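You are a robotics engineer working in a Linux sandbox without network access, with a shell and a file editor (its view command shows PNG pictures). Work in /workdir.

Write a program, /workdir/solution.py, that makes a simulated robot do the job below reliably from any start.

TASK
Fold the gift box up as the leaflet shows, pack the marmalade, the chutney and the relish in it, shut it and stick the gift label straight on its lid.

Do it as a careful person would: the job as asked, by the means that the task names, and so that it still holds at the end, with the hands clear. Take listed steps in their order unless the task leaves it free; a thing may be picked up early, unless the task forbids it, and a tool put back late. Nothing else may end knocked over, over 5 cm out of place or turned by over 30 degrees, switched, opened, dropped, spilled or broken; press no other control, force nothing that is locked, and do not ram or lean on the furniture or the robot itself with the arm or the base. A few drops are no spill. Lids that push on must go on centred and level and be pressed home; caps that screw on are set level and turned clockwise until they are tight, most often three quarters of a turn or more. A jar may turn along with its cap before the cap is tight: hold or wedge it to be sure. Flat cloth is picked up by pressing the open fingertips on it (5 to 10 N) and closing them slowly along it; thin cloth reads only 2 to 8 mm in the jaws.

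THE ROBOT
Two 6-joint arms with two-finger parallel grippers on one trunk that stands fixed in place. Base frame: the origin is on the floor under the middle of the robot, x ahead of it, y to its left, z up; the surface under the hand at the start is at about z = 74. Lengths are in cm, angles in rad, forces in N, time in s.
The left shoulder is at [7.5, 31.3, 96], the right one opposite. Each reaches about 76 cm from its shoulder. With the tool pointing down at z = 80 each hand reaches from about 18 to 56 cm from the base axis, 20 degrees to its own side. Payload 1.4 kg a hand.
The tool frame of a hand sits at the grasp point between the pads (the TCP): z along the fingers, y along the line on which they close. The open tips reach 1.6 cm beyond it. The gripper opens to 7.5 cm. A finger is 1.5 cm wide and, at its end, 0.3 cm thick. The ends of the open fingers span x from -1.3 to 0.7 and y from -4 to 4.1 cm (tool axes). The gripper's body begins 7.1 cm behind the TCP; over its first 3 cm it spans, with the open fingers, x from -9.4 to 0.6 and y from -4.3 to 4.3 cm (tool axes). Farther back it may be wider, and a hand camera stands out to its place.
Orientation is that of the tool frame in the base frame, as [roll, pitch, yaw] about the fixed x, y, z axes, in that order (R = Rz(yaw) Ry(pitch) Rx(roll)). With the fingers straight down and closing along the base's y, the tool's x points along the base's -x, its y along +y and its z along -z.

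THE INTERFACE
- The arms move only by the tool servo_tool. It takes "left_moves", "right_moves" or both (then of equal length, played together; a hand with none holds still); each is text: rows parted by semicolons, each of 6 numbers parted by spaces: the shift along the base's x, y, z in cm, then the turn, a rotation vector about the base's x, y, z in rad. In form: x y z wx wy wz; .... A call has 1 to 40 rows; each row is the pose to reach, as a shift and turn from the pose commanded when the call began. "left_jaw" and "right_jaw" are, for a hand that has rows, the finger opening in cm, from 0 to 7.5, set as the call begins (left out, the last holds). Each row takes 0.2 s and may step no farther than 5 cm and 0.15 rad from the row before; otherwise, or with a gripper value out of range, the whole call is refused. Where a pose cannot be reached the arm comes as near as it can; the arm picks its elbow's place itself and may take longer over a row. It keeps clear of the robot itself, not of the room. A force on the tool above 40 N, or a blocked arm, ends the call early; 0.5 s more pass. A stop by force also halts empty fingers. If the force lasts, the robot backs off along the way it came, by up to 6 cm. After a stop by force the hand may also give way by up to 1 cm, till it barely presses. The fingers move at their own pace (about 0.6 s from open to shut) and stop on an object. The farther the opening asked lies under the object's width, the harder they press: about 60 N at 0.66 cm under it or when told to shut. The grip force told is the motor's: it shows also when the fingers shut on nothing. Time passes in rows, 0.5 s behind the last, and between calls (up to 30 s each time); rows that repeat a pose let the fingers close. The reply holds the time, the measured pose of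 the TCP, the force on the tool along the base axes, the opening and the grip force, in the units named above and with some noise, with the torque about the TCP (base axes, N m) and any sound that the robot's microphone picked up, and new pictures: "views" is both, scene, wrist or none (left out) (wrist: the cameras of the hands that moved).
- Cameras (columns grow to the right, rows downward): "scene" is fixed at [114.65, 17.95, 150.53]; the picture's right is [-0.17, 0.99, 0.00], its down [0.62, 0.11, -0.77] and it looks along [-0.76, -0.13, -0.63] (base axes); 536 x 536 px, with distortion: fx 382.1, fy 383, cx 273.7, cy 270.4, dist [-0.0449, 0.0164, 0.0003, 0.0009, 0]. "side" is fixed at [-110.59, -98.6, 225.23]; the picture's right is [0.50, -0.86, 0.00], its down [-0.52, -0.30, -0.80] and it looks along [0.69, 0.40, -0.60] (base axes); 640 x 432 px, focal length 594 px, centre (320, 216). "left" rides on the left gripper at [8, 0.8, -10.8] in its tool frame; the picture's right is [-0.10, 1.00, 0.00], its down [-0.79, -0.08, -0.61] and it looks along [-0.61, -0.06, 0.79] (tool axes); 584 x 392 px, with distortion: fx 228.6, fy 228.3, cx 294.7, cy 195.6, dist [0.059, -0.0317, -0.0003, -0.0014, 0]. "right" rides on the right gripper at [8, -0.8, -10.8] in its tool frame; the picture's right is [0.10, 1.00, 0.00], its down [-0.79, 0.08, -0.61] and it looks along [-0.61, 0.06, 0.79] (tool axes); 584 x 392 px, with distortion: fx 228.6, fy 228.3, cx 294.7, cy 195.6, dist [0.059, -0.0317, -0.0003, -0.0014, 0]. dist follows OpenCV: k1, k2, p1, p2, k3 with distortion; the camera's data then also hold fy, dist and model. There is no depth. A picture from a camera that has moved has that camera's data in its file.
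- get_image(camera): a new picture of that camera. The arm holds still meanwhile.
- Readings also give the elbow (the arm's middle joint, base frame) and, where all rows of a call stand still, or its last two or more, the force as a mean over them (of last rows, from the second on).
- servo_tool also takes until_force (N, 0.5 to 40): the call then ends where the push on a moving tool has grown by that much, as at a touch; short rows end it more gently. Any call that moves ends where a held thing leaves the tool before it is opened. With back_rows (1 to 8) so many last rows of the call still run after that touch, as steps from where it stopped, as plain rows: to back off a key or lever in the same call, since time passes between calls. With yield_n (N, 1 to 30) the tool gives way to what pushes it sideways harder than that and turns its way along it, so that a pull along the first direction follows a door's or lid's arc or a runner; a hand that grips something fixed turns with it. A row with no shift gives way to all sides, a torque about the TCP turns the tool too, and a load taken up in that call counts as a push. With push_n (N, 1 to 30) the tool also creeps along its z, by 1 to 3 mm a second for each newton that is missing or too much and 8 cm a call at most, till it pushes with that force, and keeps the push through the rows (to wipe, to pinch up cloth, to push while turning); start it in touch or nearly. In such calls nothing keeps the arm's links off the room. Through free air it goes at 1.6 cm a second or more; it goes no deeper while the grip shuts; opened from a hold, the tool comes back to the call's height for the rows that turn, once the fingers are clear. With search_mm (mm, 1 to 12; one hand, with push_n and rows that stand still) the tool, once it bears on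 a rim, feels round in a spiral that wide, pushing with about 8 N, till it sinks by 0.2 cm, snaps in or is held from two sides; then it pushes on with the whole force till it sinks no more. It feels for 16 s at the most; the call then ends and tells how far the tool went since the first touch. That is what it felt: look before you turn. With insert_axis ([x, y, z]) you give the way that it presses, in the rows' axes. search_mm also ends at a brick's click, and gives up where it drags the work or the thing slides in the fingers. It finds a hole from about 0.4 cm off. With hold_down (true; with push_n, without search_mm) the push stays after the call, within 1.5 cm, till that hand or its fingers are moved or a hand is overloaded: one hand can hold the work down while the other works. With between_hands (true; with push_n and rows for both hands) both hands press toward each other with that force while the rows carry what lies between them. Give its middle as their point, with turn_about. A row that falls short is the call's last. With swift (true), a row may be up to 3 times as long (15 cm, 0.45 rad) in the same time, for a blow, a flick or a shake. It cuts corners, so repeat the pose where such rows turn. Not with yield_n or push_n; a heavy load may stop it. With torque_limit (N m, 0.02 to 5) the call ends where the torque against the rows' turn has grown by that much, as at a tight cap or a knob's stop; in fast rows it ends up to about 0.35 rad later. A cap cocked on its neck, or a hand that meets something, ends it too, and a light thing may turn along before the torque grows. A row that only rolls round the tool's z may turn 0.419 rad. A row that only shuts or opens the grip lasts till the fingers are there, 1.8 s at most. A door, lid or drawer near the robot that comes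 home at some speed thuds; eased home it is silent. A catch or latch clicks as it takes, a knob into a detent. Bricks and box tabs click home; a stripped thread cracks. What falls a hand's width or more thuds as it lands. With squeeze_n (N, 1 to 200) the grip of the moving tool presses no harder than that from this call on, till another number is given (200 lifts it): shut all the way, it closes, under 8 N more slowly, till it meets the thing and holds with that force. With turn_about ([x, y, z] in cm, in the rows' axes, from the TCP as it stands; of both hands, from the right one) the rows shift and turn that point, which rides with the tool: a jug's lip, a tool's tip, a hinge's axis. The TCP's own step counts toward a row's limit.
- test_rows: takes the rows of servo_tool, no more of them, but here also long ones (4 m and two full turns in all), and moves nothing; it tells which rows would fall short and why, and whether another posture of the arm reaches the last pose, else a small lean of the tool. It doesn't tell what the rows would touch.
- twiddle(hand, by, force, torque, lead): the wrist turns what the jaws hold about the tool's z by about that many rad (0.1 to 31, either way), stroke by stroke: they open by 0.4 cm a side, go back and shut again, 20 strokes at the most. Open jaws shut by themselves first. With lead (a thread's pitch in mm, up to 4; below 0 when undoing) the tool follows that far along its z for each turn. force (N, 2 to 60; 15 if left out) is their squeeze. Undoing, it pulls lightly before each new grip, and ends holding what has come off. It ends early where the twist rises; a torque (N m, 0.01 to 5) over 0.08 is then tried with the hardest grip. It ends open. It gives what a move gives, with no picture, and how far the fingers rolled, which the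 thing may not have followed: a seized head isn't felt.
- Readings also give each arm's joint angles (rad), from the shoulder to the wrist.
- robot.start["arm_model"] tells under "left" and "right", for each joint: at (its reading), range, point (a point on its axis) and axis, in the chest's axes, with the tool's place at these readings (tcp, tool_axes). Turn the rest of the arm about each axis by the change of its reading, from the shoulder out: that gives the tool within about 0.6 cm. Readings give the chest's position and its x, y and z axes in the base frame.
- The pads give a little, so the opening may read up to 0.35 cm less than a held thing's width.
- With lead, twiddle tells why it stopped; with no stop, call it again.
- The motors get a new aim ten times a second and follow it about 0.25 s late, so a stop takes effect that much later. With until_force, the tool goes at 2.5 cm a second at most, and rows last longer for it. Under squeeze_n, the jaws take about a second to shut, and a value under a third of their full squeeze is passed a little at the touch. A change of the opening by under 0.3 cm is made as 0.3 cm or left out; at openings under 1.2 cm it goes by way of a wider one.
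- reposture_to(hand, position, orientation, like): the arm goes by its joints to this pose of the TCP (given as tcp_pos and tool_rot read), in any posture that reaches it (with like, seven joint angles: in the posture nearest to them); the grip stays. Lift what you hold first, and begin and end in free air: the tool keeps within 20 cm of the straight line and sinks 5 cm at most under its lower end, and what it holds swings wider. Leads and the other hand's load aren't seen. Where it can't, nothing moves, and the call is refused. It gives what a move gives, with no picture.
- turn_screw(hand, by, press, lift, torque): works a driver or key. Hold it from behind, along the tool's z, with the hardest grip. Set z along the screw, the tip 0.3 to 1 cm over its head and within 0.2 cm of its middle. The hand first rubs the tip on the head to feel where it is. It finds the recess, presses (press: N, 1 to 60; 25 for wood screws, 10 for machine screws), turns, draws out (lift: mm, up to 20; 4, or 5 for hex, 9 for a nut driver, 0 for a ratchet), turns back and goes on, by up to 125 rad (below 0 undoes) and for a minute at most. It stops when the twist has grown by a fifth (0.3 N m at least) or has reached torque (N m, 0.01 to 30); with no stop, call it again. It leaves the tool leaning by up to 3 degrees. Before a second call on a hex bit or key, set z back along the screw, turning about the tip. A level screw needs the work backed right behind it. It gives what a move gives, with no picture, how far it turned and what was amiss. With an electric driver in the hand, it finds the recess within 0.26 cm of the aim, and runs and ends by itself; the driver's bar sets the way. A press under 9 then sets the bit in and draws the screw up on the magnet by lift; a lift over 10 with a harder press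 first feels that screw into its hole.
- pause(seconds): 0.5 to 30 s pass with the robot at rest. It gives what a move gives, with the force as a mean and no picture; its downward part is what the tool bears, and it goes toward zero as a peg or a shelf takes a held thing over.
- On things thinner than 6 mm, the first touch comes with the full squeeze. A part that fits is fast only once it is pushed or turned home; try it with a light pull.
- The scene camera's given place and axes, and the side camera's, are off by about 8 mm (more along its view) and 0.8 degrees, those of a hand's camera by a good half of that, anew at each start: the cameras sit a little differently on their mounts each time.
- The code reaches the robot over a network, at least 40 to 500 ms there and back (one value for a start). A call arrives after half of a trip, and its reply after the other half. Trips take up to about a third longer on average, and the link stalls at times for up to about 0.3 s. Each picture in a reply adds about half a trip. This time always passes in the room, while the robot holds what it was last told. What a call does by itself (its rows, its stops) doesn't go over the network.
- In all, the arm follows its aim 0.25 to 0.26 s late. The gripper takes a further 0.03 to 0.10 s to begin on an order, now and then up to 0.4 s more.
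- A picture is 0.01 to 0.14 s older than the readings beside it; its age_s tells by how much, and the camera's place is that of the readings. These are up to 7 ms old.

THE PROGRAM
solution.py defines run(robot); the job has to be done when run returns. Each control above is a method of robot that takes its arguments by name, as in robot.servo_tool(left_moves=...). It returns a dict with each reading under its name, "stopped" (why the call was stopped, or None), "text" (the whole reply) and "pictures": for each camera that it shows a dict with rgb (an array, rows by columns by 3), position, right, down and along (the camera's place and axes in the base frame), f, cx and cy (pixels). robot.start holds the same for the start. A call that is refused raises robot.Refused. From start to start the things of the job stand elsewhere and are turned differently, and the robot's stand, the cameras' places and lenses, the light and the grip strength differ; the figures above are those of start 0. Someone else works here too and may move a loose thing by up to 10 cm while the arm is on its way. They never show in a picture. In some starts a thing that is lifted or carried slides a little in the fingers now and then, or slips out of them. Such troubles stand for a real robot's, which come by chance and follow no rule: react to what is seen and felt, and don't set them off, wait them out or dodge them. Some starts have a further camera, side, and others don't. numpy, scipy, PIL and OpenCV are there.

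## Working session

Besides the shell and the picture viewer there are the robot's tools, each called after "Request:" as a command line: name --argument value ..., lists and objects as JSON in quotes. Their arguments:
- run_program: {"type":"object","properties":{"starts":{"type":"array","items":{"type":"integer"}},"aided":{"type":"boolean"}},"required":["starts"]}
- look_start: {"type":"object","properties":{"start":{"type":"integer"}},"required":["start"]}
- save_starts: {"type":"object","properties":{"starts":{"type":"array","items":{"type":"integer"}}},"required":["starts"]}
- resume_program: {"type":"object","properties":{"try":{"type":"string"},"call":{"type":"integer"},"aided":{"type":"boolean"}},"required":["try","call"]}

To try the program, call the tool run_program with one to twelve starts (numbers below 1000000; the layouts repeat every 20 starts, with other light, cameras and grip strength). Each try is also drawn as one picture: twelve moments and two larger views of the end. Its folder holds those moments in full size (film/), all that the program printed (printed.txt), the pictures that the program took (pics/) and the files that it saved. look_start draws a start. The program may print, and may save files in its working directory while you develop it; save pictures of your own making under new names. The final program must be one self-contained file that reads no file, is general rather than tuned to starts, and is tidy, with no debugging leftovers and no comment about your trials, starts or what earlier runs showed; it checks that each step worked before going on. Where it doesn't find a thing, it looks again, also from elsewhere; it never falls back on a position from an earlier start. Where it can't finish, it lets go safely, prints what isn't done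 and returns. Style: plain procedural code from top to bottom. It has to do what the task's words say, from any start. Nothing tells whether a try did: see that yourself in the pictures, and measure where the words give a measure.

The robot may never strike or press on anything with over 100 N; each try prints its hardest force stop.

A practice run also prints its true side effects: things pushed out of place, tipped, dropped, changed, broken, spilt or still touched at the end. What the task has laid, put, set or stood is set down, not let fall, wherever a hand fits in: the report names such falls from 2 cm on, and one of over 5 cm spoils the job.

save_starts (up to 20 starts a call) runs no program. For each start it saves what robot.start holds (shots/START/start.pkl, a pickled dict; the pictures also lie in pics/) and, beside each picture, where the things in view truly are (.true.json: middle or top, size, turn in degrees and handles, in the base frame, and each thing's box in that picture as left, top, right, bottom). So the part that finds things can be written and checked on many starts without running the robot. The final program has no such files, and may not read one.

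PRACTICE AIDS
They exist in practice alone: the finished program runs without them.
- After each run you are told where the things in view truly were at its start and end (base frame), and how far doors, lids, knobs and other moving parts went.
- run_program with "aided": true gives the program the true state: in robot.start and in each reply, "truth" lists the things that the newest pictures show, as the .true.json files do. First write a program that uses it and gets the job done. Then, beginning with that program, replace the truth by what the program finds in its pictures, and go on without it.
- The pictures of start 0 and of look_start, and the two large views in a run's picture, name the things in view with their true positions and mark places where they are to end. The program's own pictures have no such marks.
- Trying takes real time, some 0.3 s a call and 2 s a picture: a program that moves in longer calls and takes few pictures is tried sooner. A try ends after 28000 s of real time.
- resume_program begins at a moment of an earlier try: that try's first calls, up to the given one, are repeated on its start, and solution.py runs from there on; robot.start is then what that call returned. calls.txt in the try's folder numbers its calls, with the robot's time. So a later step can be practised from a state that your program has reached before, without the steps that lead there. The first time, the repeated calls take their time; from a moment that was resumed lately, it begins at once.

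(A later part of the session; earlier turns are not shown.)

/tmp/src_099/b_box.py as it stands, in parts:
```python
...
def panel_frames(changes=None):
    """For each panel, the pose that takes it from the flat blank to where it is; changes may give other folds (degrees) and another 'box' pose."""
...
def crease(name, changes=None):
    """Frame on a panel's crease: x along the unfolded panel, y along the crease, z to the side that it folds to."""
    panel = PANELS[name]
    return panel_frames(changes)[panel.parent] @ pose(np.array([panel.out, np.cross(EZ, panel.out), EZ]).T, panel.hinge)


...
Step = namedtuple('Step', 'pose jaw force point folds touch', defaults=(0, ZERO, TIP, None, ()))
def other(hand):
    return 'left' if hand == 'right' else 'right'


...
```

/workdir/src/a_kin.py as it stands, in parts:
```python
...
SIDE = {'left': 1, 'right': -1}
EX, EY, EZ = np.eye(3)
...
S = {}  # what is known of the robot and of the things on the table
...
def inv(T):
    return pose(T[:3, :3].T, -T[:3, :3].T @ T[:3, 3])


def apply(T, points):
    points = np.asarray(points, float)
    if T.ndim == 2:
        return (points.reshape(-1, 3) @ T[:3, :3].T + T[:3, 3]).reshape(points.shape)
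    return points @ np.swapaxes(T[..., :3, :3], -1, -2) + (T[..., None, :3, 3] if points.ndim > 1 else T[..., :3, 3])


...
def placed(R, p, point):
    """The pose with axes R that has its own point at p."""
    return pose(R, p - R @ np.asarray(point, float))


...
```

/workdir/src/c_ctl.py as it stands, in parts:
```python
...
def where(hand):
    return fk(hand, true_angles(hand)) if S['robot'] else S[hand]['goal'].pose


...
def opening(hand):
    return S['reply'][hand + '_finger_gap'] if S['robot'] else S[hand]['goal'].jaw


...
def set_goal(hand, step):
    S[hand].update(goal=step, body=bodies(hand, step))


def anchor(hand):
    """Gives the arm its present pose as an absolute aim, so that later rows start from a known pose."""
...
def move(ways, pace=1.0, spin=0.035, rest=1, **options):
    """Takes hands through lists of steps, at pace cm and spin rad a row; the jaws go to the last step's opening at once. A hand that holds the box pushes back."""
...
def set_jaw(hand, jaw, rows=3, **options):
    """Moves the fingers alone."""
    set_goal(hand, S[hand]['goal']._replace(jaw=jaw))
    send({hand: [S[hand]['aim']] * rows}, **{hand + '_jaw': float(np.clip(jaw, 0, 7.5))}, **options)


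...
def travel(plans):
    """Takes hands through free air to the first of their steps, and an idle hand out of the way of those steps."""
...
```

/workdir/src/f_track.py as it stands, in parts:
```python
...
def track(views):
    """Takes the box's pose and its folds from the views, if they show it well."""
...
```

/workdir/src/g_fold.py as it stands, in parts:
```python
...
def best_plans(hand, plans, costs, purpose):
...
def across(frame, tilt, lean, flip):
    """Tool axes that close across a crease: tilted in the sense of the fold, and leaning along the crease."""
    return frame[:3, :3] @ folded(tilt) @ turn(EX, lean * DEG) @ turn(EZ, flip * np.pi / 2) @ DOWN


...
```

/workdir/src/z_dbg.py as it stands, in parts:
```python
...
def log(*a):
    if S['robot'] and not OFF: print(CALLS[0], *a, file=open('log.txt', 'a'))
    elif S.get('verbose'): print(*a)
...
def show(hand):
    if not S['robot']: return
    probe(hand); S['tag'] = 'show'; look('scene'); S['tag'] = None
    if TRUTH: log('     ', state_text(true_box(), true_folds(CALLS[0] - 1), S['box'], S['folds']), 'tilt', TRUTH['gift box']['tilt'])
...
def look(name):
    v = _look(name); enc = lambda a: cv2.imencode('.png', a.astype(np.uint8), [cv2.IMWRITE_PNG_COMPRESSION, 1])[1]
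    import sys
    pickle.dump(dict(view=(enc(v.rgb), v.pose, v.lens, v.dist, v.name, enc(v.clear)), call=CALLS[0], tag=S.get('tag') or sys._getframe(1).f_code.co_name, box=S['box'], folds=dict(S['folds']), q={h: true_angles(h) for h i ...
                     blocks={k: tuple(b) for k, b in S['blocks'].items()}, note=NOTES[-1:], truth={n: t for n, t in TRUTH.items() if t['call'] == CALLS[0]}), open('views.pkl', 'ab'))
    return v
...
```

```bash
cd /workdir && cat > dev/es.py <<'EOF'
import sys,glob,re
for f in sorted(glob.glob('runs/%s_start*/log.txt'%sys.argv[1])):
    L=[re.sub(' +',' ',l.strip()).replace('[ ','[') for l in open(f)]
    for i,l in enumerate(L):
        if 'fold_ear' in l and '##' in l:
            j=next((k for k in range(i+1,len(L)) if '## >' in L[k]),len(L)-1); B=L[i:j+1]; ear=l.split()[-1]
            push=next((b for b in B if ' push ' in b),''); hold=next((b for b in B if ' hold ' in b),'')
            st=[B[k+1] for k in range(len(B)-1) if ' at [' in B[k]]
            st=[' '.join(re.findall(r'(?:front|back|%s)=-?\d+'%ear,s))+'/'+re.search(r'\(([^)]*)\)',s)[1].split()[2] for s in st if '(' in s]
            print(f.split('start')[1].split('/')[0], l.split()[0], ear, ' '.join(push.split()[2:]), 'H', ' '.join(hold.split()[4:6]), '|', ' | '.join(st), '| tilt' if 'tilt' in B[-1] else '')
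EOF
python3 dev/es.py 102
```

```text
0 291 lfe 0 l 0.60 (-6.9 12.9 2.3 z+4-4-7 x+0-8+4) (-3.1 10.3 3.5 z-1-3-8 x-1-8+4) (-4.5 6.4 3.0 z-1-3-8 x-1-8+4) H (3.5 -4.4 | front=91 lfe=28/0 | front=61 lfe=159/0 
0 310 lbe 0 l 0.56 (7.4 12.8 2.2 z+0-8-4 x-9+0-1) (3.5 10.1 3.8 z+3-8-4 x-8-3+0) (5.1 6.3 3.2 z+5-5-5 x-6-7+1) H (-0.0 -4.4 | back=72 lbe=47/0 | back=50 lbe=144/0 
0 329 rbe 0 r -0.10 (7.9 -12.8 1.5 z-2+7-6 x-9-2+1) (4.8 -10.2 4.2 z+3+5-7 x-6+6+3) (6.1 -6.4 3.2 z+6+1-7 x-5+7-3) H (0.0 12.9 | rbe=36/0 | back=57 rbe=124/0 
0 348 rbe 0 r 0.31 (4.8 -11.2 3.9 z-0+7-5 x+5-4-6) (4.6 -8.1 4.0 z+2+4-8 x+6-7-1) (5.7 -6.6 3.2 z+4-2-8 x+1-9+3) H (-0.0 12.8 | rbe=128/0 | rbe=164/0 
0 382 rfe 0 r 0.34 (-7.3 -13.0 2.0 z+6+0-6 x-1+9-1) (-3.9 -10.4 3.9 z+2+2-8 x-1+9+2) (-5.3 -6.6 3.2 z-2-1-9 x-1+9-1) H (0.0 12.9 | rfe=12/0 | front=92/2 
0 401 rfe 0 r 0.60 (-6.9 -12.9 2.3 z+4+3-7 x-1+8+3) (-3.1 -10.3 3.4 z+0+3-8 x-0+8+3) (-4.6 -6.4 3.0 z-1+4-8 x+0+8+4) H (0.0 0.8 | front=86 rfe=25/-0 | front=63 rfe=160/-0 
1 228 lfe 0 l 0.60 (-6.8 13.0 2.4 z+7-2-6 x-5-6-4) (-2.8 10.3 3.3 z+5-2-7 x-6-6-3) (-4.3 6.6 3.0 z+0+1-9 x-7-6-1) H (-3.5 -4.4 | front=88 lfe=43/-0 | front=65 lfe=158/-0 
1 247 rfe 0 r 0.35 (-7.4 -13.0 2.0 z+4+2-8 x+6-7+1) (-3.7 -10.2 3.9 z-1+6-6 x+5-4-6) (-5.1 -6.4 3.1 z-3+4-8 x+1-8-4) H (0.1 12.9 | rfe=30/-0 | front=92 rfe=22/1 | tilt
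10 193 lfe -1 l 0.29 (-4.2 12.7 2.4 z+0-4-8 x+1+8-4) (-0.5 9.3 3.5 z-2-7-6 x+2+5-7) (-2.1 5.5 3.1 z-2-7-6 x+2+5-7) H (0.1 -4.4 | front=87 lfe=21/0 | front=59 lfe=151/0 
10 212 lbe -1 l 0.04 (4.7 13.7 1.8 z+0-4-8 x-3-8+4) (2.2 12.3 2.7 z+5+0-7 x-5-6-4) (5.2 8.7 4.8 z+6+4-6 x-7+4-5) H (0.0 -12.8 | lbe=42/1 | back=55 lbe=158/1 
10 232 rfe -1 r 0.18 (-5.1 -12.7 3.3 z+4+3-7 x-2+8+2) (-1.5 -9.9 4.4 z+1+2-9 x-2+9+2) (-2.8 -6.1 2.8 z-1-3-9 x-2+8-2) H (-0.1 12.9 | rfe=15/0 | front=91 rfe=6/0 
10 251 rfe 0 r 0.60 (-6.4 -12.9 2.5 z+4+4-7 x-2+8+4) (-2.9 -10.1 3.4 z+2+4-8 x-2+8+4) (-4.4 -6.5 3.0 z-1+3-9 x-1+9+3) H (-0.0 12.9 | rfe=36/-0 | front=63 rfe=152/-0 
10 270 rbe -1 r 0.02 (7.1 -11.9 4.3 z+1+9-3 x-9+1-2) (3.0 -8.1 5.4 z+5+6-4 x-6+0-7) (4.1 -4.3 3.6 z+5+5-5 x-5-3-7) H (-0.0 12.9 | rbe=30/-1 | back=51 rbe=150/-1 
10 416 rfe 0 r 0.60 (-6.1 -12.9 2.6 z+2+2-8 x+0+9+2) (-2.1 -10.3 2.4 z-2+2-9 x+0+9+2) (-3.6 -6.5 2.5 z-3-0-8 x+0+9-0) H (0.0 12.9 | rfe=85/-0 | front=73 rfe=115/-9 
10 434 rfe 0 r 0.59 (-6.2 -12.9 2.6 z+2+2-8 x-2+9+2) (-2.1 -10.4 2.5 z+0+2-9 x-1+9+2) (-3.6 -6.6 2.5 z-3-1-8 x-1+9-0) H (0.0 12.9 | front=73 rfe=85/0 | front=73 rfe=114/-9 
10 510 rfe 0 r 0.56 (-6.3 -12.9 2.5 z+2+2-8 x-1+9+2) (-2.2 -10.4 2.6 z+0+2-9 x-1+9+2) (-3.8 -6.5 2.6 z-3-0-8 x-1+9-0) H (0.0 12.9 | rfe=85/0 | front=73 rfe=117/-8 
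10 721 rfe 0 r 0.60 (-6.2 -12.9 2.6 z+2+2-8 x-1+9+2) (-2.2 -10.4 2.5 z-2+2-9 x-1+9+2) (-3.7 -6.5 2.5 z-3-0-8 x-1+9-0) H (0.0 12.9 | rfe=85/-0 | front=73 rfe=113/-8 
11 204 lfe 0 l 0.60 (-6.9 13.0 2.3 z+4-2-8 x-2-9+0) (-3.0 10.3 3.4 z+1-2-9 x-2-8+2) (-4.4 6.5 3.0 z-1-2-9 x-2-8+2) H (3.5 -7.9 | lfe=10/-4 | front=95 lfe=4/-7 
11 223 lfe 0 l 0.60 (-6.8 13.0 2.3 z+5-1-8 x-1-9+0) (-2.9 10.4 3.4 z+2-1-9 x-1-9+0) (-4.4 6.5 3.0 z-1-1-9 x-1-9+1) H (-0.1 -12.9 | lfe=34/-0 | front=63 lfe=154/-0 
11 242 rbe 0 r -0.23 (7.4 -12.8 2.1 z-1+6-6 x-8+2+3) (3.6 -10.3 3.8 z+4+3-8 x-7+5-1) (5.1 -6.5 3.1 z+5+1-7 x-7+1-5) H (0.0 12.9 | rbe=44/-0 | back=54 rbe=147/-0 
11 276 lbe 0 l 0.31 (7.8 12.8 1.7 z-1-7-5 x-9+2-1) (4.5 10.3 4.1 z+4-4-7 x-6-6-0) (5.7 6.6 3.2 z+5+2-7 x-1-8-3) H (-0.0 -12.9 | lbe=47/-0 | lbe=160/-0 
11 296 rfe 0 r 0.34 (-7.3 -12.9 2.0 z+4+4-7 x-3+8+3) (-3.7 -10.4 3.8 z+2+2-8 x-3+8+2) (-5.1 -6.6 3.2 z-2-1-9 x-2+9-1) H (0.0 12.9 | rfe=18/-0 | front=92 rfe=7/1 
11 315 rfe 0 r 0.60 (-6.4 -13.0 2.4 z+4+2-8 x-2+9+1) (-2.8 -10.2 3.3 z+2+2-8 x-2+9+2) (-4.3 -6.6 3.0 z-0-1-9 x-2+9-1) H (0.0 12.9 | rfe=20/0 | front=62 rfe=158/0 
12 264 rfe 0 r 0.60 (-6.9 -12.9 2.3 z+4+4-7 x-3+8+3) (-3.0 -10.3 3.5 z+3+4-8 x-2+8+3) (-4.5 -6.5 3.0 z-1+1-9 x-2+9+1) H (-0.1 7.9 | front=93 rfe=17/0 | front=100 rfe=8/2 
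12 283 rfe 0 r 0.60 (-6.4 -13.0 2.4 z+5+1-7 x-1+9+1) (-3.0 -10.1 3.5 z+2+3-8 x-1+9+3) (-4.6 -6.4 3.0 z-1+4-8 x-0+8+4) H (-0.1 7.9 | rfe=39/-0 | front=62 rfe=163/-0 
12 317 lfe 0 l 0.25 (-7.3 12.9 2.0 z+4-4-7 x-3-8+3) (-3.8 10.4 3.9 z+3-2-8 x-2-9+1) (-5.2 6.6 3.2 z-2+2-9 x-2-9-1) H (0.0 -12.9 | front=84 lfe=19/-0 | front=92 lfe=7/-1 
12 336 lfe 0 l 0.60 (-6.4 13.0 2.4 z+3-3-8 x-2-8+3) (-3.0 10.1 3.4 z+0-3-9 x-1-8+3) (-4.6 6.4 3.0 z-2-3-8 x-1-8+3) H (0.0 -4.4 | front=91 lfe=21/0 | front=61 lfe=156/0 
12 355 lbe -1 l 0.09 (4.7 12.7 2.3 z-1-4-8 x+1-8+4) (2.1 11.9 2.8 z+4-1-8 x-5-7-2) (6.3 8.9 3.7 z+7-1-5 x-4+3-7) H (0.0 -13.0 | lbe=30/0 | back=50 lbe=149/0 
12 389 rbe -1 r -0.08 (7.3 -11.7 4.2 z+3+8-3 x-8+2-3) (3.5 -7.8 5.2 z+6+5-4 x-6+1-7) (4.0 -4.4 3.5 z+5+6-5 x-4-3-7) H (0.0 13.0 | rbe=43/-0 | back=49 rbe=146/-0 
12 676 rfe 0 r 0.60 (-6.3 -12.8 2.6 z+4+6-6 x-4-4-7) (-2.2 -10.2 2.7 z+3+6-6 x-5-4-6) (-3.8 -6.5 2.6 z-2+2-9 x-6-7-0) H (-0.0 12.8 | rfe=86/0 | front=71 rfe=117/-8 
12 695 rfe 1 r 0.03 (-4.7 -12.3 3.6 z+1+7-5 x+4-5-6) (-1.2 -8.5 3.9 z-2+5-7 x+5-5-5) (-2.5 -5.7 1.9 z-4+3-7 x+1-8-3) H (0.0 12.9 | rfe=86/-1 | rfe=125/-9 
13 193 lfe 0 l 0.60 (-6.8 12.9 2.4 z+4-4-7 x-4-8+2) (-2.8 10.1 3.3 z+3-6-6 x-8-5+2) (-4.3 6.4 3.0 z+0-7-6 x-9-1+0) H (0.1 -4.5 | front=90 lfe=29/0 | front=64 lfe=163/0 
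13 212 lbe -1 l 0.43 (4.5 13.3 2.2 z-1-3-8 x-1-8+4) (1.6 11.9 2.8 z+3-1-8 x-6-7-1) (6.0 8.9 3.5 z+7-2-5 x-5+3-7) H (-3.5 -7.9 | lbe=8/4 | back=112 lbe=12/2 
13 232 lbe 0 l 0.27 (6.3 12.9 2.6 z+1-6-6 x-7-5+3) (3.5 10.2 3.7 z+4-6-6 x-7-6+1) (5.0 6.3 3.2 z+5-6-5 x-6-7+2) H (3.6 -4.3 |  
13 243 lbe 0 l 0.32 (6.5 12.9 2.5 z-0-6-7 x-8-3+3) (3.7 10.3 3.8 z+4-6-6 x-7-6+1) (5.1 6.3 3.2 z+5-6-5 x-5-7+2) H (3.5 -4.3 | back=73 lbe=63/0 | back=55 lbe=142/0 
13 262 rfe 1 r 0.26 (-4.6 -12.9 2.4 z+1+7-6 x+1-6-7) (-1.0 -10.2 4.1 z+1+7-6 x+1-6-7) (-2.5 -6.3 2.6 z-2+2-9 x+0-9-2) H (0.0 12.9 |  
13 269 rfe -1 r 0.26 (-4.7 -12.3 2.8 z+2+4-8 x-3+8+3) (-1.1 -9.7 4.5 z+2+2-8 x-3+8+2) (-2.6 -6.0 2.4 z-2-3-8 x-3+8-2) H (-0.0 12.8 | rfe=19/0 | front=92 rfe=7/1 | tilt
5 176 lfe -1 l -0.08 (-4.6 11.9 2.2 z-1-0-9 x+4+8-1) (-0.7 9.2 4.0 z-1-6-6 x+3+6-6) (-2.2 5.4 3.5 z-1-6-6 x+3+6-6) H (-3.5 -7.9 | front=89 lfe=10/-3 | front=78/-6 | tilt
6 205 lbe 0 l 0.25 (7.3 12.8 2.2 z+0-7-6 x-9-2+1) (3.5 10.2 3.7 z+2-6-7 x-7-5+3) (5.1 6.4 3.1 z+6-4-6 x-6-7-1) H (0.1 -0.8 | back=78 lbe=44/0 | back=54 lbe=147/0 
6 224 rfe 0 r 0.60 (-6.8 -12.9 2.3 z+4+4-7 x-1+8+4) (-3.1 -10.4 3.4 z-1+1-9 x+0+9+1) (-4.5 -6.5 3.0 z-1+1-9 x+0+9+1) H (3.5 0.9 | front=89 rfe=40/0 | front=64 rfe=165/0 
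6 243 rbe -1 r 0.00 (7.4 -11.9 4.2 z+2+8-3 x-9+2-2) (3.5 -8.0 5.5 z+6+6-4 x-6+1-7) (4.6 -4.1 3.5 z+6+5-5 x-5-2-7) H (-3.6 4.4 | rbe=41/0 | rbe=154/0 
6 276 lfe 0 l 0.43 (-7.3 12.9 2.1 z+4-5-7 x-4-7+3) (-3.7 10.3 3.8 z-1-3-9 x-4-8+3) (-5.1 6.4 3.1 z-2-3-8 x-1-8+3) H (0.1 -4.4 | front=85 lfe=27/0 | front=78 lfe=81/2 
6 295 lfe 0 l 0.60 (-4.4 12.3 3.0 z-0-5-7 x-6-6+4) (-2.9 8.9 3.4 z-0-5-7 x-6-6+4) (-4.4 6.4 3.0 z-0-5-7 x-6-6+4) H (0.1 -0.9 | lfe=90/0 | front=62 lfe=154/0 
6 471 rfe 0 r 0.60 (-6.4 -12.9 2.5 z+2+2-8 x-1+9+2) (-2.3 -10.4 2.7 z+1+2-9 x-1+9+2) (-3.9 -6.5 2.7 z-3+0-8 x-1+9+1) H (-0.0 12.8 | rfe=88/0 | front=73 rfe=116/-8 
7 207 lfe 0 l 0.60 (-6.9 12.9 2.3 z+5-3-7 x-2-8+3) (-3.1 10.3 3.5 z+2-3-8 x-1-8+3) (-4.6 6.4 3.0 z-1-3-8 x-1-8+3) H (0.1 -0.9 | front=97 lfe=12/0 | front=105 lfe=8/0 
7 226 lfe 0 l 0.60 (-6.9 12.9 2.3 z+4-3-8 x-0-9+3) (-3.1 10.3 3.5 z+1-3-9 x+0-9+3) (-4.6 6.4 3.0 z-1-3-8 x+1-8+3) H (-3.5 -4.4 | front=89 lfe=15/1 | front=62 lfe=160/1 
7 245 lbe 1 l 0.12 (7.1 11.7 4.3 z+3-8-3 x-8-2-3) (3.6 8.5 6.2 z+5-7-3 x-7-3-4) (6.1 5.0 5.5 z+6-5-4 x-7-6-2) H (-3.5 -4.4 | lbe=44/1 | back=49 lbe=146/1 
7 264 rfe 0 r 0.48 (-7.4 -12.9 2.0 z+4+3-7 x+3-8-2) (-3.8 -10.2 3.9 z+1+6-6 x+1-6-6) (-5.2 -6.5 3.2 z-2-0-9 x+0-9-0) H (0.0 12.9 | front=84 rfe=17/1 | front=92 rfe=7/3 | tilt
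8 243 lfe -1 l -0.09 (-4.5 11.9 2.3 z-1-3-9 x+3+8-3) (-0.6 9.3 3.9 z-1-6-6 x+3+6-6) (-2.2 5.3 3.1 z-2-7-6 x+2+5-7) H (0.1 -4.4 | front=84 lfe=21/0 | front=59 lfe=149/0 
8 262 lbe 0 l 0.26 (7.3 12.8 2.2 z-2-8-5 x-9+3-1) (3.4 10.2 3.7 z+3-6-7 x-7-5+1) (5.0 6.5 3.1 z+6-0-7 x-6-6-4) H (-3.4 -7.8 | lbe=13/6 | lbe=109/-7 
8 281 lbe 0 l 0.60 (4.5 11.9 3.5 z+5-4-6 x-6-7-1) (3.6 9.0 3.8 z+5-3-7 x-6-7-2) (5.2 6.5 3.1 z+5+1-7 x-5-6-4) H (-3.5 -7.8 | lbe=106/0 | back=59 lbe=155/0 
8 300 rfe -1 r 0.05 (-5.2 -13.0 3.5 z+5+1-7 x-0+9+1) (-1.5 -10.4 4.3 z+1+0-9 x-0+9+0) (-3.0 -6.6 2.4 z-3-2-8 x-0+9-2) H (0.0 13.0 | rfe=14/0 | front=91 rfe=3/0 
8 319 rfe 0 r 0.60 (-6.6 -13.0 2.4 z+4+3-7 x-2+8+2) (-2.9 -10.2 3.4 z+4+3-7 x-2+8+2) (-4.5 -6.5 3.0 z-1+2-9 x-2+8+3) H (-3.6 0.8 | front=88 rfe=22/0 | front=61 rfe=154/0 
8 338 rbe 1 r 0.04 (4.8 -12.8 2.3 z-1+4-8 x+1+8+4) (2.1 -11.4 2.7 z+4+1-8 x-4+8-1) (2.9 -7.3 2.7 z+3-5-7 x-1+7-6) H (-0.1 12.8 | rbe=15/-0 | back=55 rbe=160/-0 
9 190 lfe -1 l 0.36 (-4.2 12.8 2.3 z-0-6-6 x+0+6-6) (-0.6 9.4 3.6 z-2-7-6 x+2+5-7) (-2.2 5.6 3.1 z-2-7-6 x+2+5-7) H (0.1 -4.4 | front=86 lfe=16/-0 | front=59 lfe=154/-0 
9 209 lbe -1 l 0.04 (4.6 13.5 1.8 z+0-4-8 x-3-8+4) (2.0 12.1 2.4 z+5-1-8 x-6-6-3) (6.1 8.8 3.9 z+8-2-5 x-4+4-7) H (0.1 -4.4 | back=81 lbe=37/0 | back=54 lbe=148/0 
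9 229 rfe 1 r 0.28 (-5.1 -13.4 3.3 z+4+6-5 x+2-6-6) (-1.4 -10.5 4.7 z+2+7-5 x+1-5-7) (-2.9 -6.6 2.5 z-2-1-9 x-0-9+1) H (-0.1 12.8 | rfe=13/0 | front=91 rfe=23/0 | tilt
```

```bash
cd /workdir && ./lg 102 0 190 | awk '$1>=420' | grep -v glance
```

```text
420 ## > q0.60 41 1 14 (-0.0 -0.1 0) front=62(73) rfe=87(83)
420 no room: the left hand has no room to hold the walls up
420 ## 734s move [40 -6 8] c0.8 n0
426 slide at [-5. 8.41 0.12] lag [0.07 -0.49 0.21] rot [-1. -0. -0.] F [1. 4. 8.] gap 0.0 45.7
426 slide at [-5.12 -22.14 0.43] lag [-0.12 -0.09 -0.09] rot [-0. 0. -0.] F [2. 3. 10.] gap 0.0 45.7
434 ## > q0.59 40 -6 8 (0.0 -0.4 -0) 
434 ## 752s raise_side l 
434 raise its side l 0.54 (-4.6 21.4 2.2 z+6-2-7 x-4-8-0)
434 hold r 0.64 (0.0 -4.5 0.3 z+1+0-9 x-9-1-1)
444 at [-4.63 12.37 10.7 ] lag [0.08 0.12 0.19] rot [-0. -1. 0.] F [1. -5. -1.] gap 5.54 0.0
445 40 -7 8 (-0.0 -0.2 0) li=19(11) lo=73(-0) tilt 0
455 ## > q0.55 40 -6 8 (0.1 -0.1 -0) li=17(11) lo=44(39)
455 ## 792s close_side l 
455 hold the walls up r 1.33 (4.7 -6.9 7.0 z+2+6-7 x+2+6+6)
455 take the front wall l 1.93 (-7.2 4.5 3.1 z+4-2-8 x+1+9-2)
464 landed at [4.68 -9.49 6.69] lag [0.26 0.12 0.08] rot [0. -1. 0.] F [-0. -1. 10.] gap 1.6 0.0
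465 drawn at [0.79 -9.16 5.1 ] lag [0.57 -0.33 0.14] rot [-0. -1. -0.] F [2. -1. 20.] gap 1.5 0.1
467 push 0 l 0.34 (4.2 -6.2 15.9 z+5-8-0 x+3+2-8)
470 at [12.16 -6.68 13.9 ] lag [0.23 0.68 -0.74] rot [2. 1. 1.] F [-5. 4. 3.] gap 0.0 45.7
471 40 -7 7 (0.1 -0.2 -1) back=86(90) lid=-39(6) rfe=83(87) tilt 0
477 ## > q0.54 40 -7 7 (0.0 -0.1 -1) back=86(90) lbe=83(79) lo=37(44) lid=-17(-21) rbe=96(90) rfe=91(87) TRUE rfe=82
477 roll its side over l 0.72 (-0.0 13.8 6.3 z+4-6-6 x-8-3-3)
480 at [0.08 9.9 2.43] lag [-0.08 0.22 -0.09] rot [1. -0. -1.] F [-2. 5. 4.] gap 4.38 0.6
481 40 -7 7 (0.1 -0.1 0) lbe=90(83) li=41(20) lo=90(37) lt=99(0) rfe=83(91) tilt 0
484 at [-0.04 10.22 1.39] lag [0.04 -0.26 0.55] rot [-0. -0. 0.] F [1. -5. 4.] gap 1.09 2.6
485 40 -7 7 (0.1 -0.1 0) lbe=90(83) li=109(20) lo=90(37) lt=69(0) rfe=84(91) tilt 0
488 at [-0.3 10.45 1.09] lag [0.3 -0.49 0.85] rot [-1. -1. -0.] F [1. -4. 4.] gap 1.06 1.8
489 40 -6 7 (0.1 0.0 0) lbe=90(83) li=102(20) lo=90(37) lt=78(0) rfe=83(91) tilt 0
492 at [-0.48 10.51 0.98] lag [0.48 -0.55 0.96] rot [-1. -1. 0.] F [1. -5. 4.] gap 1.06 1.6
493 40 -6 7 (0.1 0.1 0) lbe=90(83) li=101(20) lo=90(37) lt=80(0) rbe=92(96) rfe=82(91) tilt 0
503 ## > q0.53 40 -6 5 (0.3 0.2 -2) back=81(86) front=83(91) lfe=80(88) rbe=90(96) TRUE lfe=90 lbe=90
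503 ## 891s raise_side r 
503 raise its side r 0.49 (-4.2 -22.5 2.5 z+7-0-6 x-0+9-0)
503 hold l 0.59 (-0.0 4.4 0.3 z-0-3-9 x+1+9-3)
513 at [-4.33 -12.09 11.02] lag [-0.22 -0.1 -0.13] rot [0. 0. -0.] F [4. 2. -1.] gap 5.5 0.0
514 40 -6 6 (0.0 -0.1 0) li=102(90) lt=77(90) ro=71(-0) tilt 0
524 ## > q0.49 40 -6 5 (-0.0 -0.0 0) lfe=99(90) ro=44(39) TRUE lfe=90
524 ## 935s close_side r 
524 take the box l 2.34 (-2.0 9.5 3.4 z+2+0-9 x-9-0-2)
530 wall at [-1.94 9.22 3.46] lag [-0.06 0.27 -0.02] rot [1. 0. 0.] F [-0. -1. 2.] gap 0.9 28.2
536 ## > q0.45 40 -6 5 (0.0 -0.0 -1) lbe=101(90) lfe=99(90) lw=7(0) TRUE lfe=90 lbe=90 lw=-0 off 0.0 0.3 -0.3
536 ## 952s TROUBLE the walls are not upright
544 ## > q0.48 40 -7 5 (-0.1 -0.2 0) lbe=79(90) lfe=79(90) lw=0(7) TRUE lfe=90 lbe=90
544 ## 961s close_side r 
544 take the box l 2.37 (-2.0 9.5 3.4 z+2+0-9 x-9-0-2)
550 wall at [-1.91 9.49 3.31] lag [-0.09 0. 0.13] rot [-0. 0. -0.] F [0. -1. 2.] gap 0.9 28.5
556 ## > q0.44 40 -7 5 (0.1 0.1 -0) lfe=96(90) lw=6(0) TRUE lfe=90 lw=-0
556 ## 976s TROUBLE the walls are not upright
564 ## > q0.47 40 -7 5 (-0.1 -0.2 0) lbe=80(90) lfe=78(90) lw=0(6) TRUE lfe=90 lbe=90
564 ## 986s close_side r 
564 take the box l 1.75 (2.0 9.5 3.4 z+4+0-8 x-8-0-4)
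570 wall at [2.03 9.53 3.36] lag [-0.03 -0.04 0.08] rot [-0. 0. -0.] F [1. -1. 3.] gap 0.9 28.5
576 ## > q0.49 40 -6 5 (0.0 0.2 -0) lfe=73(90) TRUE lfe=90 off 0.0 0.3 -0.1
576 ## 1001s TROUBLE the walls are not upright
584 ## > q0.47 40 -6 5 (-0.2 0.1 0) lbe=80(90) lfe=79(90) lt=66(90) TRUE lfe=90 lbe=90 li=114
584 no room: the left hand has no room to hold the walls up
584 {'reposture_to': (64, 67), 'servo_tool': (274, 1672), 'left': (61, 57), 'right': (53, 48), 'scene': (83, 87), 'side': (49, 45)}
```

```bash
cd /workdir && ./lg 102 6 190 | awk '$1>=314 && $1<=471' | grep -v glance
```

```text
314 ## > q0.61 40 -1 11 (0.0 0.0 0) front=62(75)
314 ## 547s raise_side l 
314 raise its side l -0.04 (-4.4 21.3 2.2 z+6-2-7 x-4-8-0)
314 hold r 0.52 (0.1 -4.4 0.4 z+2+3-8 x-8-2-3)
324 at [-4.46 12.07 11.04] lag [-0.09 0.28 -0.15] rot [0. -0. 1.] F [2. -3. -1.] gap 5.46 0.0
325 40 -1 11 (-0.2 -0.1 0) li=4(13) lo=78(0) tilt 0
335 ## > q0.57 40 -1 11 (0.0 0.0 -0) li=7(13) lo=48(39)
335 ## 585s close_side l 
335 hold the walls up r 0.56 (4.7 -7.6 7.0 z+1+6-7 x+1+7+6)
335 take the front wall l 2.06 (-7.3 4.5 3.0 z+4-2-8 x+1+9-1)
344 landed at [5.34 -10.2 6.42] lag [0.18 0.21 0.37] rot [1. -1. 0.] F [1. 0. 8.] gap 1.8 0.1
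345 drawn at [0.64 -9.8 4.61] lag [0.71 0.31 0.64] rot [0. -2. 1.] F [-0. -3. 19.] gap 1.75 0.0
347 push 0 l 0.26 (4.0 -6.2 15.8 z+5-7-2 x+3+4-8)
350 at [11.92 -6.4 13.41] lag [0.47 0.4 -0.25] rot [1. 0. 2.] F [-6. 3. 3.] gap 0.0 43.0
351 40 -1 10 (-0.2 -0.2 -1) lid=-50(7) rbe=83(90) tilt 0
357 ## > q0.56 40 -1 10 (-0.1 -0.2 -1) lbe=89(80) lfe=89(84) rbe=81(90) rfe=96(89) TRUE rfe=89
357 roll its side over l 0.39 (-0.0 13.8 6.3 z+4-6-6 x-8-3-3)
360 at [0.13 9.98 2.25] lag [-0.13 0.14 0.09] rot [0. 0. -1.] F [-3. 4. 2.] gap 4.22 1.1
361 40 -1 10 (-0.1 0.1 0) li=81(6) lo=90(46) lt=65(-0) rfe=88(96) tilt 0
364 at [-0.21 10.2 1.33] lag [0.21 -0.24 0.61] rot [-1. -1. 0.] F [1. -4. 6.] gap 1.0 2.8
365 40 -1 10 (-0.1 -0.0 1) li=119(6) lo=90(46) lt=60(-0) rbe=87(81) rfe=89(96) tilt 0
368 at [-0.32 10.24 1.34] lag [0.32 -0.28 0.6 ] rot [-1. -1. -0.] F [-1. -4. 5.] gap 0.94 2.3
369 40 -1 10 (-0.1 -0.0 1) li=120(6) lo=90(46) lt=60(-0) rbe=87(81) rfe=89(96) tilt 0
372 at [-0.5 10.29 1.2 ] lag [0.5 -0.33 0.74] rot [-1. -2. 0.] F [-0. -5. 4.] gap 1.0 2.5
373 40 -1 10 (-0.1 -0.0 1) li=120(6) lo=90(46) lt=59(-0) rbe=88(81) rfe=90(96) tilt 0
383 ## > q0.53 40 -1 10 (-0.1 0.0 0) back=65(91) front=76(91) lbe=107(89) lfe=84(89) li=60(90) lo=52(90) lt=46(90) rfe=90(96) TRUE lbe=78
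383 ## 683s close_side l 
383 hold the walls up r 1.45 (2.9 -7.8 6.8 z+0+6-7 x+0+7+6)
383 take the front wall l 1.50 (-6.5 3.0 3.3 z+2-3-8 x+1+8-3)
392 landed at [3.35 -10.14 6.16] lag [0.78 0.13 0.45] rot [1. -3. 0.] F [-2. -0. 9.] gap 1.79 0.0
393 drawn at [0.91 -9.96 4.73] lag [0.45 0.47 0.52] rot [1. -2. 1.] F [2. -3. 19.] gap 1.73 0.1
401 ## > q0.52 40 -1 9 (0.1 -0.3 -1) lbe=86(107) lfe=80(84) li=56(60) lo=48(52) rbe=80(90) rfe=0(90) TRUE rfe=90
401 roll its side over l 0.61 (-0.0 13.8 6.3 z+4-6-6 x-8-3-3)
404 at [-0.33 10.09 1.77] lag [0.33 0.03 0.57] rot [0. -1. -0.] F [-3. 6. 2.] gap 4.35 0.2
405 40 -1 9 (-0.1 0.1 0) lfe=89(80) li=99(56) lo=87(48) rbe=84(80) rfe=91(0) tilt 0
408 at [-0.69 10.26 1.07] lag [0.69 -0.3 0.87] rot [-1. -1. 1.] F [-1. -4. 5.] gap 1.0 2.0
409 40 -2 9 (-0.2 -0.0 0) lbe=90(86) lfe=90(80) li=120(56) lo=90(48) lt=60(48) rbe=85(80) rfe=92(0) tilt 0
412 at [-0.7 10.38 0.84] lag [0.7 -0.42 1.1 ] rot [-3. -3. 0.] F [-0. -2. 5.] gap 0.99 2.4
413 40 -1 9 (-0.2 0.1 0) lbe=90(86) lfe=90(80) li=120(56) lo=90(48) lt=60(48) rbe=86(80) rfe=93(0) tilt 0
416 at [-0.71 10.44 0.84] lag [0.71 -0.48 1.1 ] rot [-3. -3. -0.] F [-0. -4. 5.] gap 0.99 2.7
417 40 -1 9 (-0.2 0.1 0) lbe=90(86) lfe=90(80) li=120(56) lo=90(48) lt=60(48) rbe=88(80) rfe=95(0) tilt 0
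427 ## > q0.54 40 -1 9 (-0.0 0.2 0) back=65(90) front=76(91) lbe=80(86) lfe=85(80) li=56(90) lo=52(90) lt=51(90) rfe=90(0)
427 ## 759s close_side l 
427 hold the walls up r 1.45 (3.0 -7.8 6.6 z+0+5-7 x+0+7+5)
427 take the front wall l 0.22 (-6.5 3.0 3.3 z+2-5-7 x+1+8-5)
436 landed at [3.18 -10.4 6.13] lag [1. 0.31 0.49] rot [1. -3. 1.] F [-2. -2. 9.] gap 1.79 0.1
437 drawn at [0.84 -10. 4.75] lag [0.52 0.51 0.5 ] rot [1. -2. 1.] F [2. -2. 20.] gap 1.72 0.1
445 ## > q0.53 40 -2 8 (0.1 -0.2 -1) lbe=87(80) lfe=80(85) li=52(56) lo=48(52) rbe=83(90) rfe=-0(90) TRUE rfe=94
445 roll its side over l 0.55 (0.0 13.8 6.3 z+4-6-6 x-8-3-3)
448 at [0.24 9.85 6.66] lag [-0.24 0.27 -4.32] rot [-1. 2. 1.] F [-10. 7. 26.] gap 4.39 2.0
449 40 -2 8 (-0.1 0.0 0) lfe=90(80) li=72(52) lo=90(48) lt=35(53) rbe=87(83) rfe=96(-0) tilt 0
452 at [-0.05 10.12 6.09] lag [0.05 -0.16 -4.15] rot [-1. 1. 2.] F [-9. 2. 35.] gap 1.04 4.3
453 40 -2 8 (-0.1 0.0 0) lfe=90(80) li=96(52) lo=90(48) lt=47(53) rbe=88(83) rfe=97(-0) tilt 0
456 at [-0.07 10.2 6.06] lag [0.07 -0.24 -4.12] rot [-1. 1. 1.] F [-10. 2. 35.] gap 0.95 7.1
457 40 -2 8 (-0.1 0.0 0) lfe=90(80) li=99(52) lo=90(48) lt=48(53) rbe=89(83) rfe=98(-0) tilt 0
460 at [0.01 10.21 6.13] lag [-0.01 -0.25 -4.19] rot [-1. 1. 1.] F [-11. 2. 34.] gap 0.78 7.7
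461 40 -2 8 (-0.1 0.0 -0) lfe=90(80) li=115(52) lo=90(48) lt=44(53) rbe=90(83) rfe=99(-0) tilt 0
471 ## > q0.46 40 -1 8 (0.0 0.0 -0) back=65(90) front=87(91) lbe=95(87) li=58(90) lo=51(90) lt=51(90) TRUE lbe=78 rfe=88
471 ## 835s fold_ear r rfe
471 push 0 r 0.60 (-6.4 -12.9 2.5 z+2+2-8 x-1+9+2)
471 hold l 0.08 (-0.0 12.8 0.4 z-1-6-7 x-8-2+3)
```

```bash
cd /workdir && grep -h '!!' runs/102_start*/log.txt | cut -c1-150 | head -20; for s in 8 10 11 12; do echo == $s; ./lg 102 $s 120 | grep -A5 'roll its' | grep -v '^--' | sed -E 's/ gap.*//; s/ tilt 0//; s/ [lr][bf]e=[0-9]+\([-0-9]+\)//g' | head -12; done
```

```text
76 !! stopped stopped in row 19 (left hand): the force on the tool passed its limit at 40 N (the readings are from
651 !! stopped stopped in row 3 (left hand): the force on the tool passed its limit at 68 N (the readings are from 
428 !! heard: click, click
152 !! right hand out of reach, approached as far as the arm can: row 7 (row 7: the arm would meet the robot's body; short by 0.3 cm and 0.017 rad)
520 !! stopped stopped in row 2 (left hand): the held thing left the tool; the commanded pose is now the measured o
527 !! stopped stopped in row 4 (left hand): the held thing left the tool; the commanded pose is now the measured o
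620 !! stopped stopped in row 1 (left hand): the force on the tool passed its limit at 42 N (the readings are from 
92 !! right hand out of reach, approached as far as the arm can: row 13 (row 13: the arm would meet the robot's body; short by 1.7 cm and 0.14 rad)
94 !! stopped stopped in row 18 (left hand): the force on the tool passed its limit at 40 N (the readings are from
426 !! heard: click, click
482 !! stopped stopped in row 4 (right hand): the held thing left the tool; the commanded pose is now the measured 
518 !! stopped stopped in row 3 (right hand): the force on the tool passed its limit at 43 N (the readings are from
557 !! stopped stopped in row 2 (right hand): the held thing left the tool; the commanded pose is now the measured 
593 !! stopped stopped in row 3 (right hand): the force on the tool passed its limit at 42 N (the readings are from
634 !! stopped stopped in row 2 (right hand): the force on the tool passed its limit at 45 N (the readings are from
104 !! right hand out of reach, approached as far as the arm can: row 14 (row 14: the arm would meet the robot's body; short by 0.3 cm and 0.017 rad)
== 8
415 roll its side over l 0.80 (-0.0 13.8 6.3 z+4-6-6 x-8-3-3)
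418 at [0.24 9.82 2.39] lag [-0.24 0.3 -0.05] rot [1. -0. -0.] F [-5. 5. 3.]
419 40 -9 -1 (-0.0 0.2 0) li=42(17) lo=90(42) lt=99(-0)
422 at [-0.14 10.02 2.03] lag [0.14 -0.06 -0.09] rot [0. -0. 1.] F [-1. -4. 9.]
423 40 -9 -1 (-0.0 0.1 0) li=110(17) lo=90(42) lt=69(-0)
426 !! heard: click, click
471 roll its side over r 0.99 (0.0 -13.8 6.3 z+4+6-6 x-8+3-3)
474 at [-0.06 -9.94 2.25] lag [0.06 -0.18 0.09] rot [-1. -0. 0.] F [-4. -3. 3.]
475 41 -9 -1 (-0.0 0.1 -0) li=99(90) lt=81(90) ri=131(30) ro=88(39) rt=10(0)
478 at [-0.22 -10.06 1.79] lag [0.22 0.1 0.15] rot [0. -1. -0.] F [1. 5. 8.]
479 41 -9 -1 (-0.1 0.2 -0) li=99(90) lt=81(90) ri=122(30) ro=90(39) rt=57(0)
482 !! stopped stopped in row 4 (right hand): the held thing left the tool; the commanded pose is now the measured 
== 10
346 roll its side over l 0.51 (0.0 13.8 6.3 z+4-6-6 x-8-3-3)
349 at [0.04 10.11 2.37] lag [-0.04 0.01 -0.03] rot [-0. 0. -1.] F [-2. 5. 3.]
350 40 -6 2 (-0.1 0.0 -0) li=76(6) lo=90(48) lt=69(-0)
353 at [-0.48 10.33 1.39] lag [0.48 -0.37 0.55] rot [-1. -1. 1.] F [1. -5. 6.]
354 40 -6 2 (-0.1 0.0 -0) li=114(6) lo=90(48) lt=66(-0)
357 at [-0.49 10.44 1.1 ] lag [0.49 -0.48 0.84] rot [-1. -1. 0.] F [-1. -4. 6.]
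390 roll its side over l 0.33 (-0.0 13.8 6.3 z+3-6-6 x-9-2-2)
393 at [0.04 9.66 6.49] lag [-1.42 0.46 -4.15] rot [0. 4. 0.] F [-4. 6. 21.]
394 40 -6 2 (-0.2 -0.0 -0) li=70(58) lo=90(51) lt=38(49)
397 at [-0.22 10.15 5.78] lag [-1.28 -0.19 -3.84] rot [-0. 3. 0.] F [-6. 1. 28.]
398 40 -6 2 (-0.2 -0.0 -0) li=97(58) lo=90(51) lt=44(49)
401 at [-0.2 10.05 5.82] lag [-1.3 -0.09 -3.88] rot [0. 3. 0.] F [-4. 2. 29.]
== 11
377 roll its side over l 0.32 (0.0 13.8 6.3 z+4-6-6 x-8-3-3)
380 at [0.14 9.93 4.29] lag [-0.14 0.19 -1.95] rot [0. 1. -0.] F [-5. 5. 16.]
381 41 0 3 (-0.1 0.1 -0) li=37(88) lo=89(43) lt=7(88)
384 at [-0.02 11.99 3.3 ] lag [0.02 -2.03 -1.36] rot [-5. -0. 2.] F [2. 0. 19.]
385 41 0 3 (-0.1 0.1 -0) li=46(88) lo=58(43) lt=31(88)
388 at [0.02 12.05 3.3 ] lag [-0.02 -2.09 -1.36] rot [-5. -0. 2.] F [1. 3. 21.]
421 roll its side over l 1.09 (0.0 13.8 6.3 z+3-6-6 x-9-2-2)
424 at [-0.85 9.84 2.15] lag [-0.53 0.28 0.19] rot [0. 1. -0.] F [-3. 5. 2.]
425 41 -2 5 (-0.1 0.1 -1) li=53(40) lo=90(51) lt=91(-0)
428 !! heard: click, click
428 at [-1.66 10.36 1.21] lag [0.16 -0.4 0.73] rot [-1. -1. 0.] F [1. -4. 4.]
429 41 -2 6 (-0.2 0.1 0) li=100(40) lo=90(51) lt=81(-0)
== 12
465 roll its side over l 0.92 (0.0 13.8 6.3 z+4-6-6 x-8-3-3)
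468 at [-0.06 9.93 2.1 ] lag [0.06 0.19 0.24] rot [1. -0. -0.] F [-4. 4. 4.]
469 40 -3 -7 (-0.2 -0.0 -0) li=77(20) lo=90(41) lt=68(0)
472 at [-0.63 10.01 1.09] lag [0.63 -0.05 0.85] rot [-0. -1. 1.] F [2. -6. 5.]
473 40 -3 -6 (-0.2 -0.1 1) li=115(20) lo=90(41) lt=65(0)
476 at [-0.65 9.99 1.08] lag [0.65 -0.03 0.86] rot [0. -2. -0.] F [1. -6. 5.]
509 roll its side over l 0.58 (0.0 13.8 6.3 z+3-6-6 x-9-2-2)
512 at [0.25 9.7 6.41] lag [-1.63 0.42 -4.07] rot [-0. 5. 0.] F [-8. 5. 22.]
513 40 -3 -7 (-0.2 0.0 -0) li=70(58) lo=90(48) lt=36(47)
516 at [-0.06 10.39 5.77] lag [-1.44 -0.43 -3.83] rot [-1. 4. 0.] F [-5. -0. 29.]
517 40 -3 -7 (-0.2 0.0 -0) li=97(58) lo=87(48)
520 !! stopped stopped in row 2 (left hand): the held thing left the tool; the commanded pose is now the measured o
```

```bash
cd /workdir && cat go dev/h.py; ls runs/102_start6/*.pkl | tr '\n' ' ' | sed 's#runs/102_start6/##g'; sed -n 352,358p runs/102_start6/calls.txt | cut -c1-80
cat > dev/f2.py <<'EOF'
def setup(hand):
    anchor(hand); h = other(hand)
    set_goal(h, Step(where(h), opening(h), -17 * EZ)); S[h]['holding'] = False
    S['folds'].update(front=90, back=90, lid=-20)
    track([look(name) for name in [hand, *S['cameras']]])
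def job():
    hand = 'left'; setup(hand)
    outer, top, inner = (hand + part for part in (' outer', ' top', ' inner'))
    frame = crease(outer); touch = (outer, top, inner, hand + ' front ear', hand + ' back ear')
    clear = apply(inv(frame) @ panel_frames()[inner], [0, 20.2 * SIDE[hand], -1.6]) + [3.1, 0, -3.1]
    def mk(lean, flip):
        def step(out, height, tilt, jaw, wall=90, rolled=180, push=0, down=0):
            point = np.array([0, -flip * max(jaw, 0.95) / 2, 1.6])
            folds = {outer: wall, top: rolled / 2, inner: rolled / 2} if wall else None
            return Step(placed(across(frame, tilt, lean, flip), apply(frame, [out, 0, height]), point), jaw, -push * frame[:3, 0] - down * EZ, point, folds, touch if wall else ())
        return step
    def plan(step):
        return [step(*clear[::2], -45, 4.4, 0), step(5.5, 4.6, -45, 4.4, 70, 25, 1), step(2.8, 5, -45, 4.4, 82, 25, 1.5), step(0.9, 5.1, -42, 4.4, 90, 50, 3, 2), step(0.5, 5, -25, 4.4, 90, 85, 2.5, 2),
                step(0.4, 4.6, -10, 4.4, 90, 110, 2, 3), step(0.4, 3.6, -4, 4.4, 90, 140, 1.5, 4), step(0.3, 2.2, 0, 4.4, 90, 150, 1, 3)]
    choices = [mk(lean, flip) for lean in range(-42, 43, 6) for flip in (1, -1)]
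    plans = list(map(plan, choices))
    steps = best_plans(hand, plans, 0, 'roll')[0][0]; step = next(c for c, p in zip(choices, plans) if p is steps)
    travel({hand: steps})
    variant(hand, steps, step)
EOF
cat > dev/v.py <<'EOF'
def variant(hand, steps, step):
    move({hand: steps[1:7]}, pace=0.4); show(hand)
    move({hand: [step(0.14, 3.6, 0, 0, down=3)]}, rest=3); show(hand)
    for tilt in (6, 12, 18, 24):
        move({hand: [step(0.14, 3.6, tilt, 0, down=10)]}); show(hand)
        if S['clicks']: break
    set_jaw(hand, 4); show(hand)
EOF
cat dev/f2.py dev/v.py > /tmp/f.py; ./go /tmp/f.py 102_start6/c331
```

```text
#!/bin/bash
# ./go dev/fX.py 040_start9/c68 [off]
cd /workdir; (cat src/[a-y]_*.py src/z_dbg.py dev/h.py $1; echo "FROM = '$2'"; echo "def run(robot): resume(robot, job)") > solution.py; python3 -c "import solution"
if [ -n "$3" ]; then python3 -c "
import solution as s
s.offline('$2'); s.save_state=lambda n:0
try: s.job()
except s.Trouble as e: print('TROUBLE',e)"; fi
c122.pkl c137.pkl c154.pkl c171.pkl c201.pkl c220.pkl c239.pkl c258.pkl c272.pkl c291.pkl c310.pkl c331.pkl c379.pkl c423.pkl c46.pkl c467.pkl c486.pkl c530.pkl c574.pkl c618.pkl c63.pkl c662.pkl c683.pkl c80.pkl c97.pkl views.pkl 352 634.0 s servo_tool
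353 640.0 s servo_tool
354 640.9 s reposture_to
355 640.9 s get_image
356 641.1 s get_image
357 641.2 s get_image
358 644.7 s servo_tool
```

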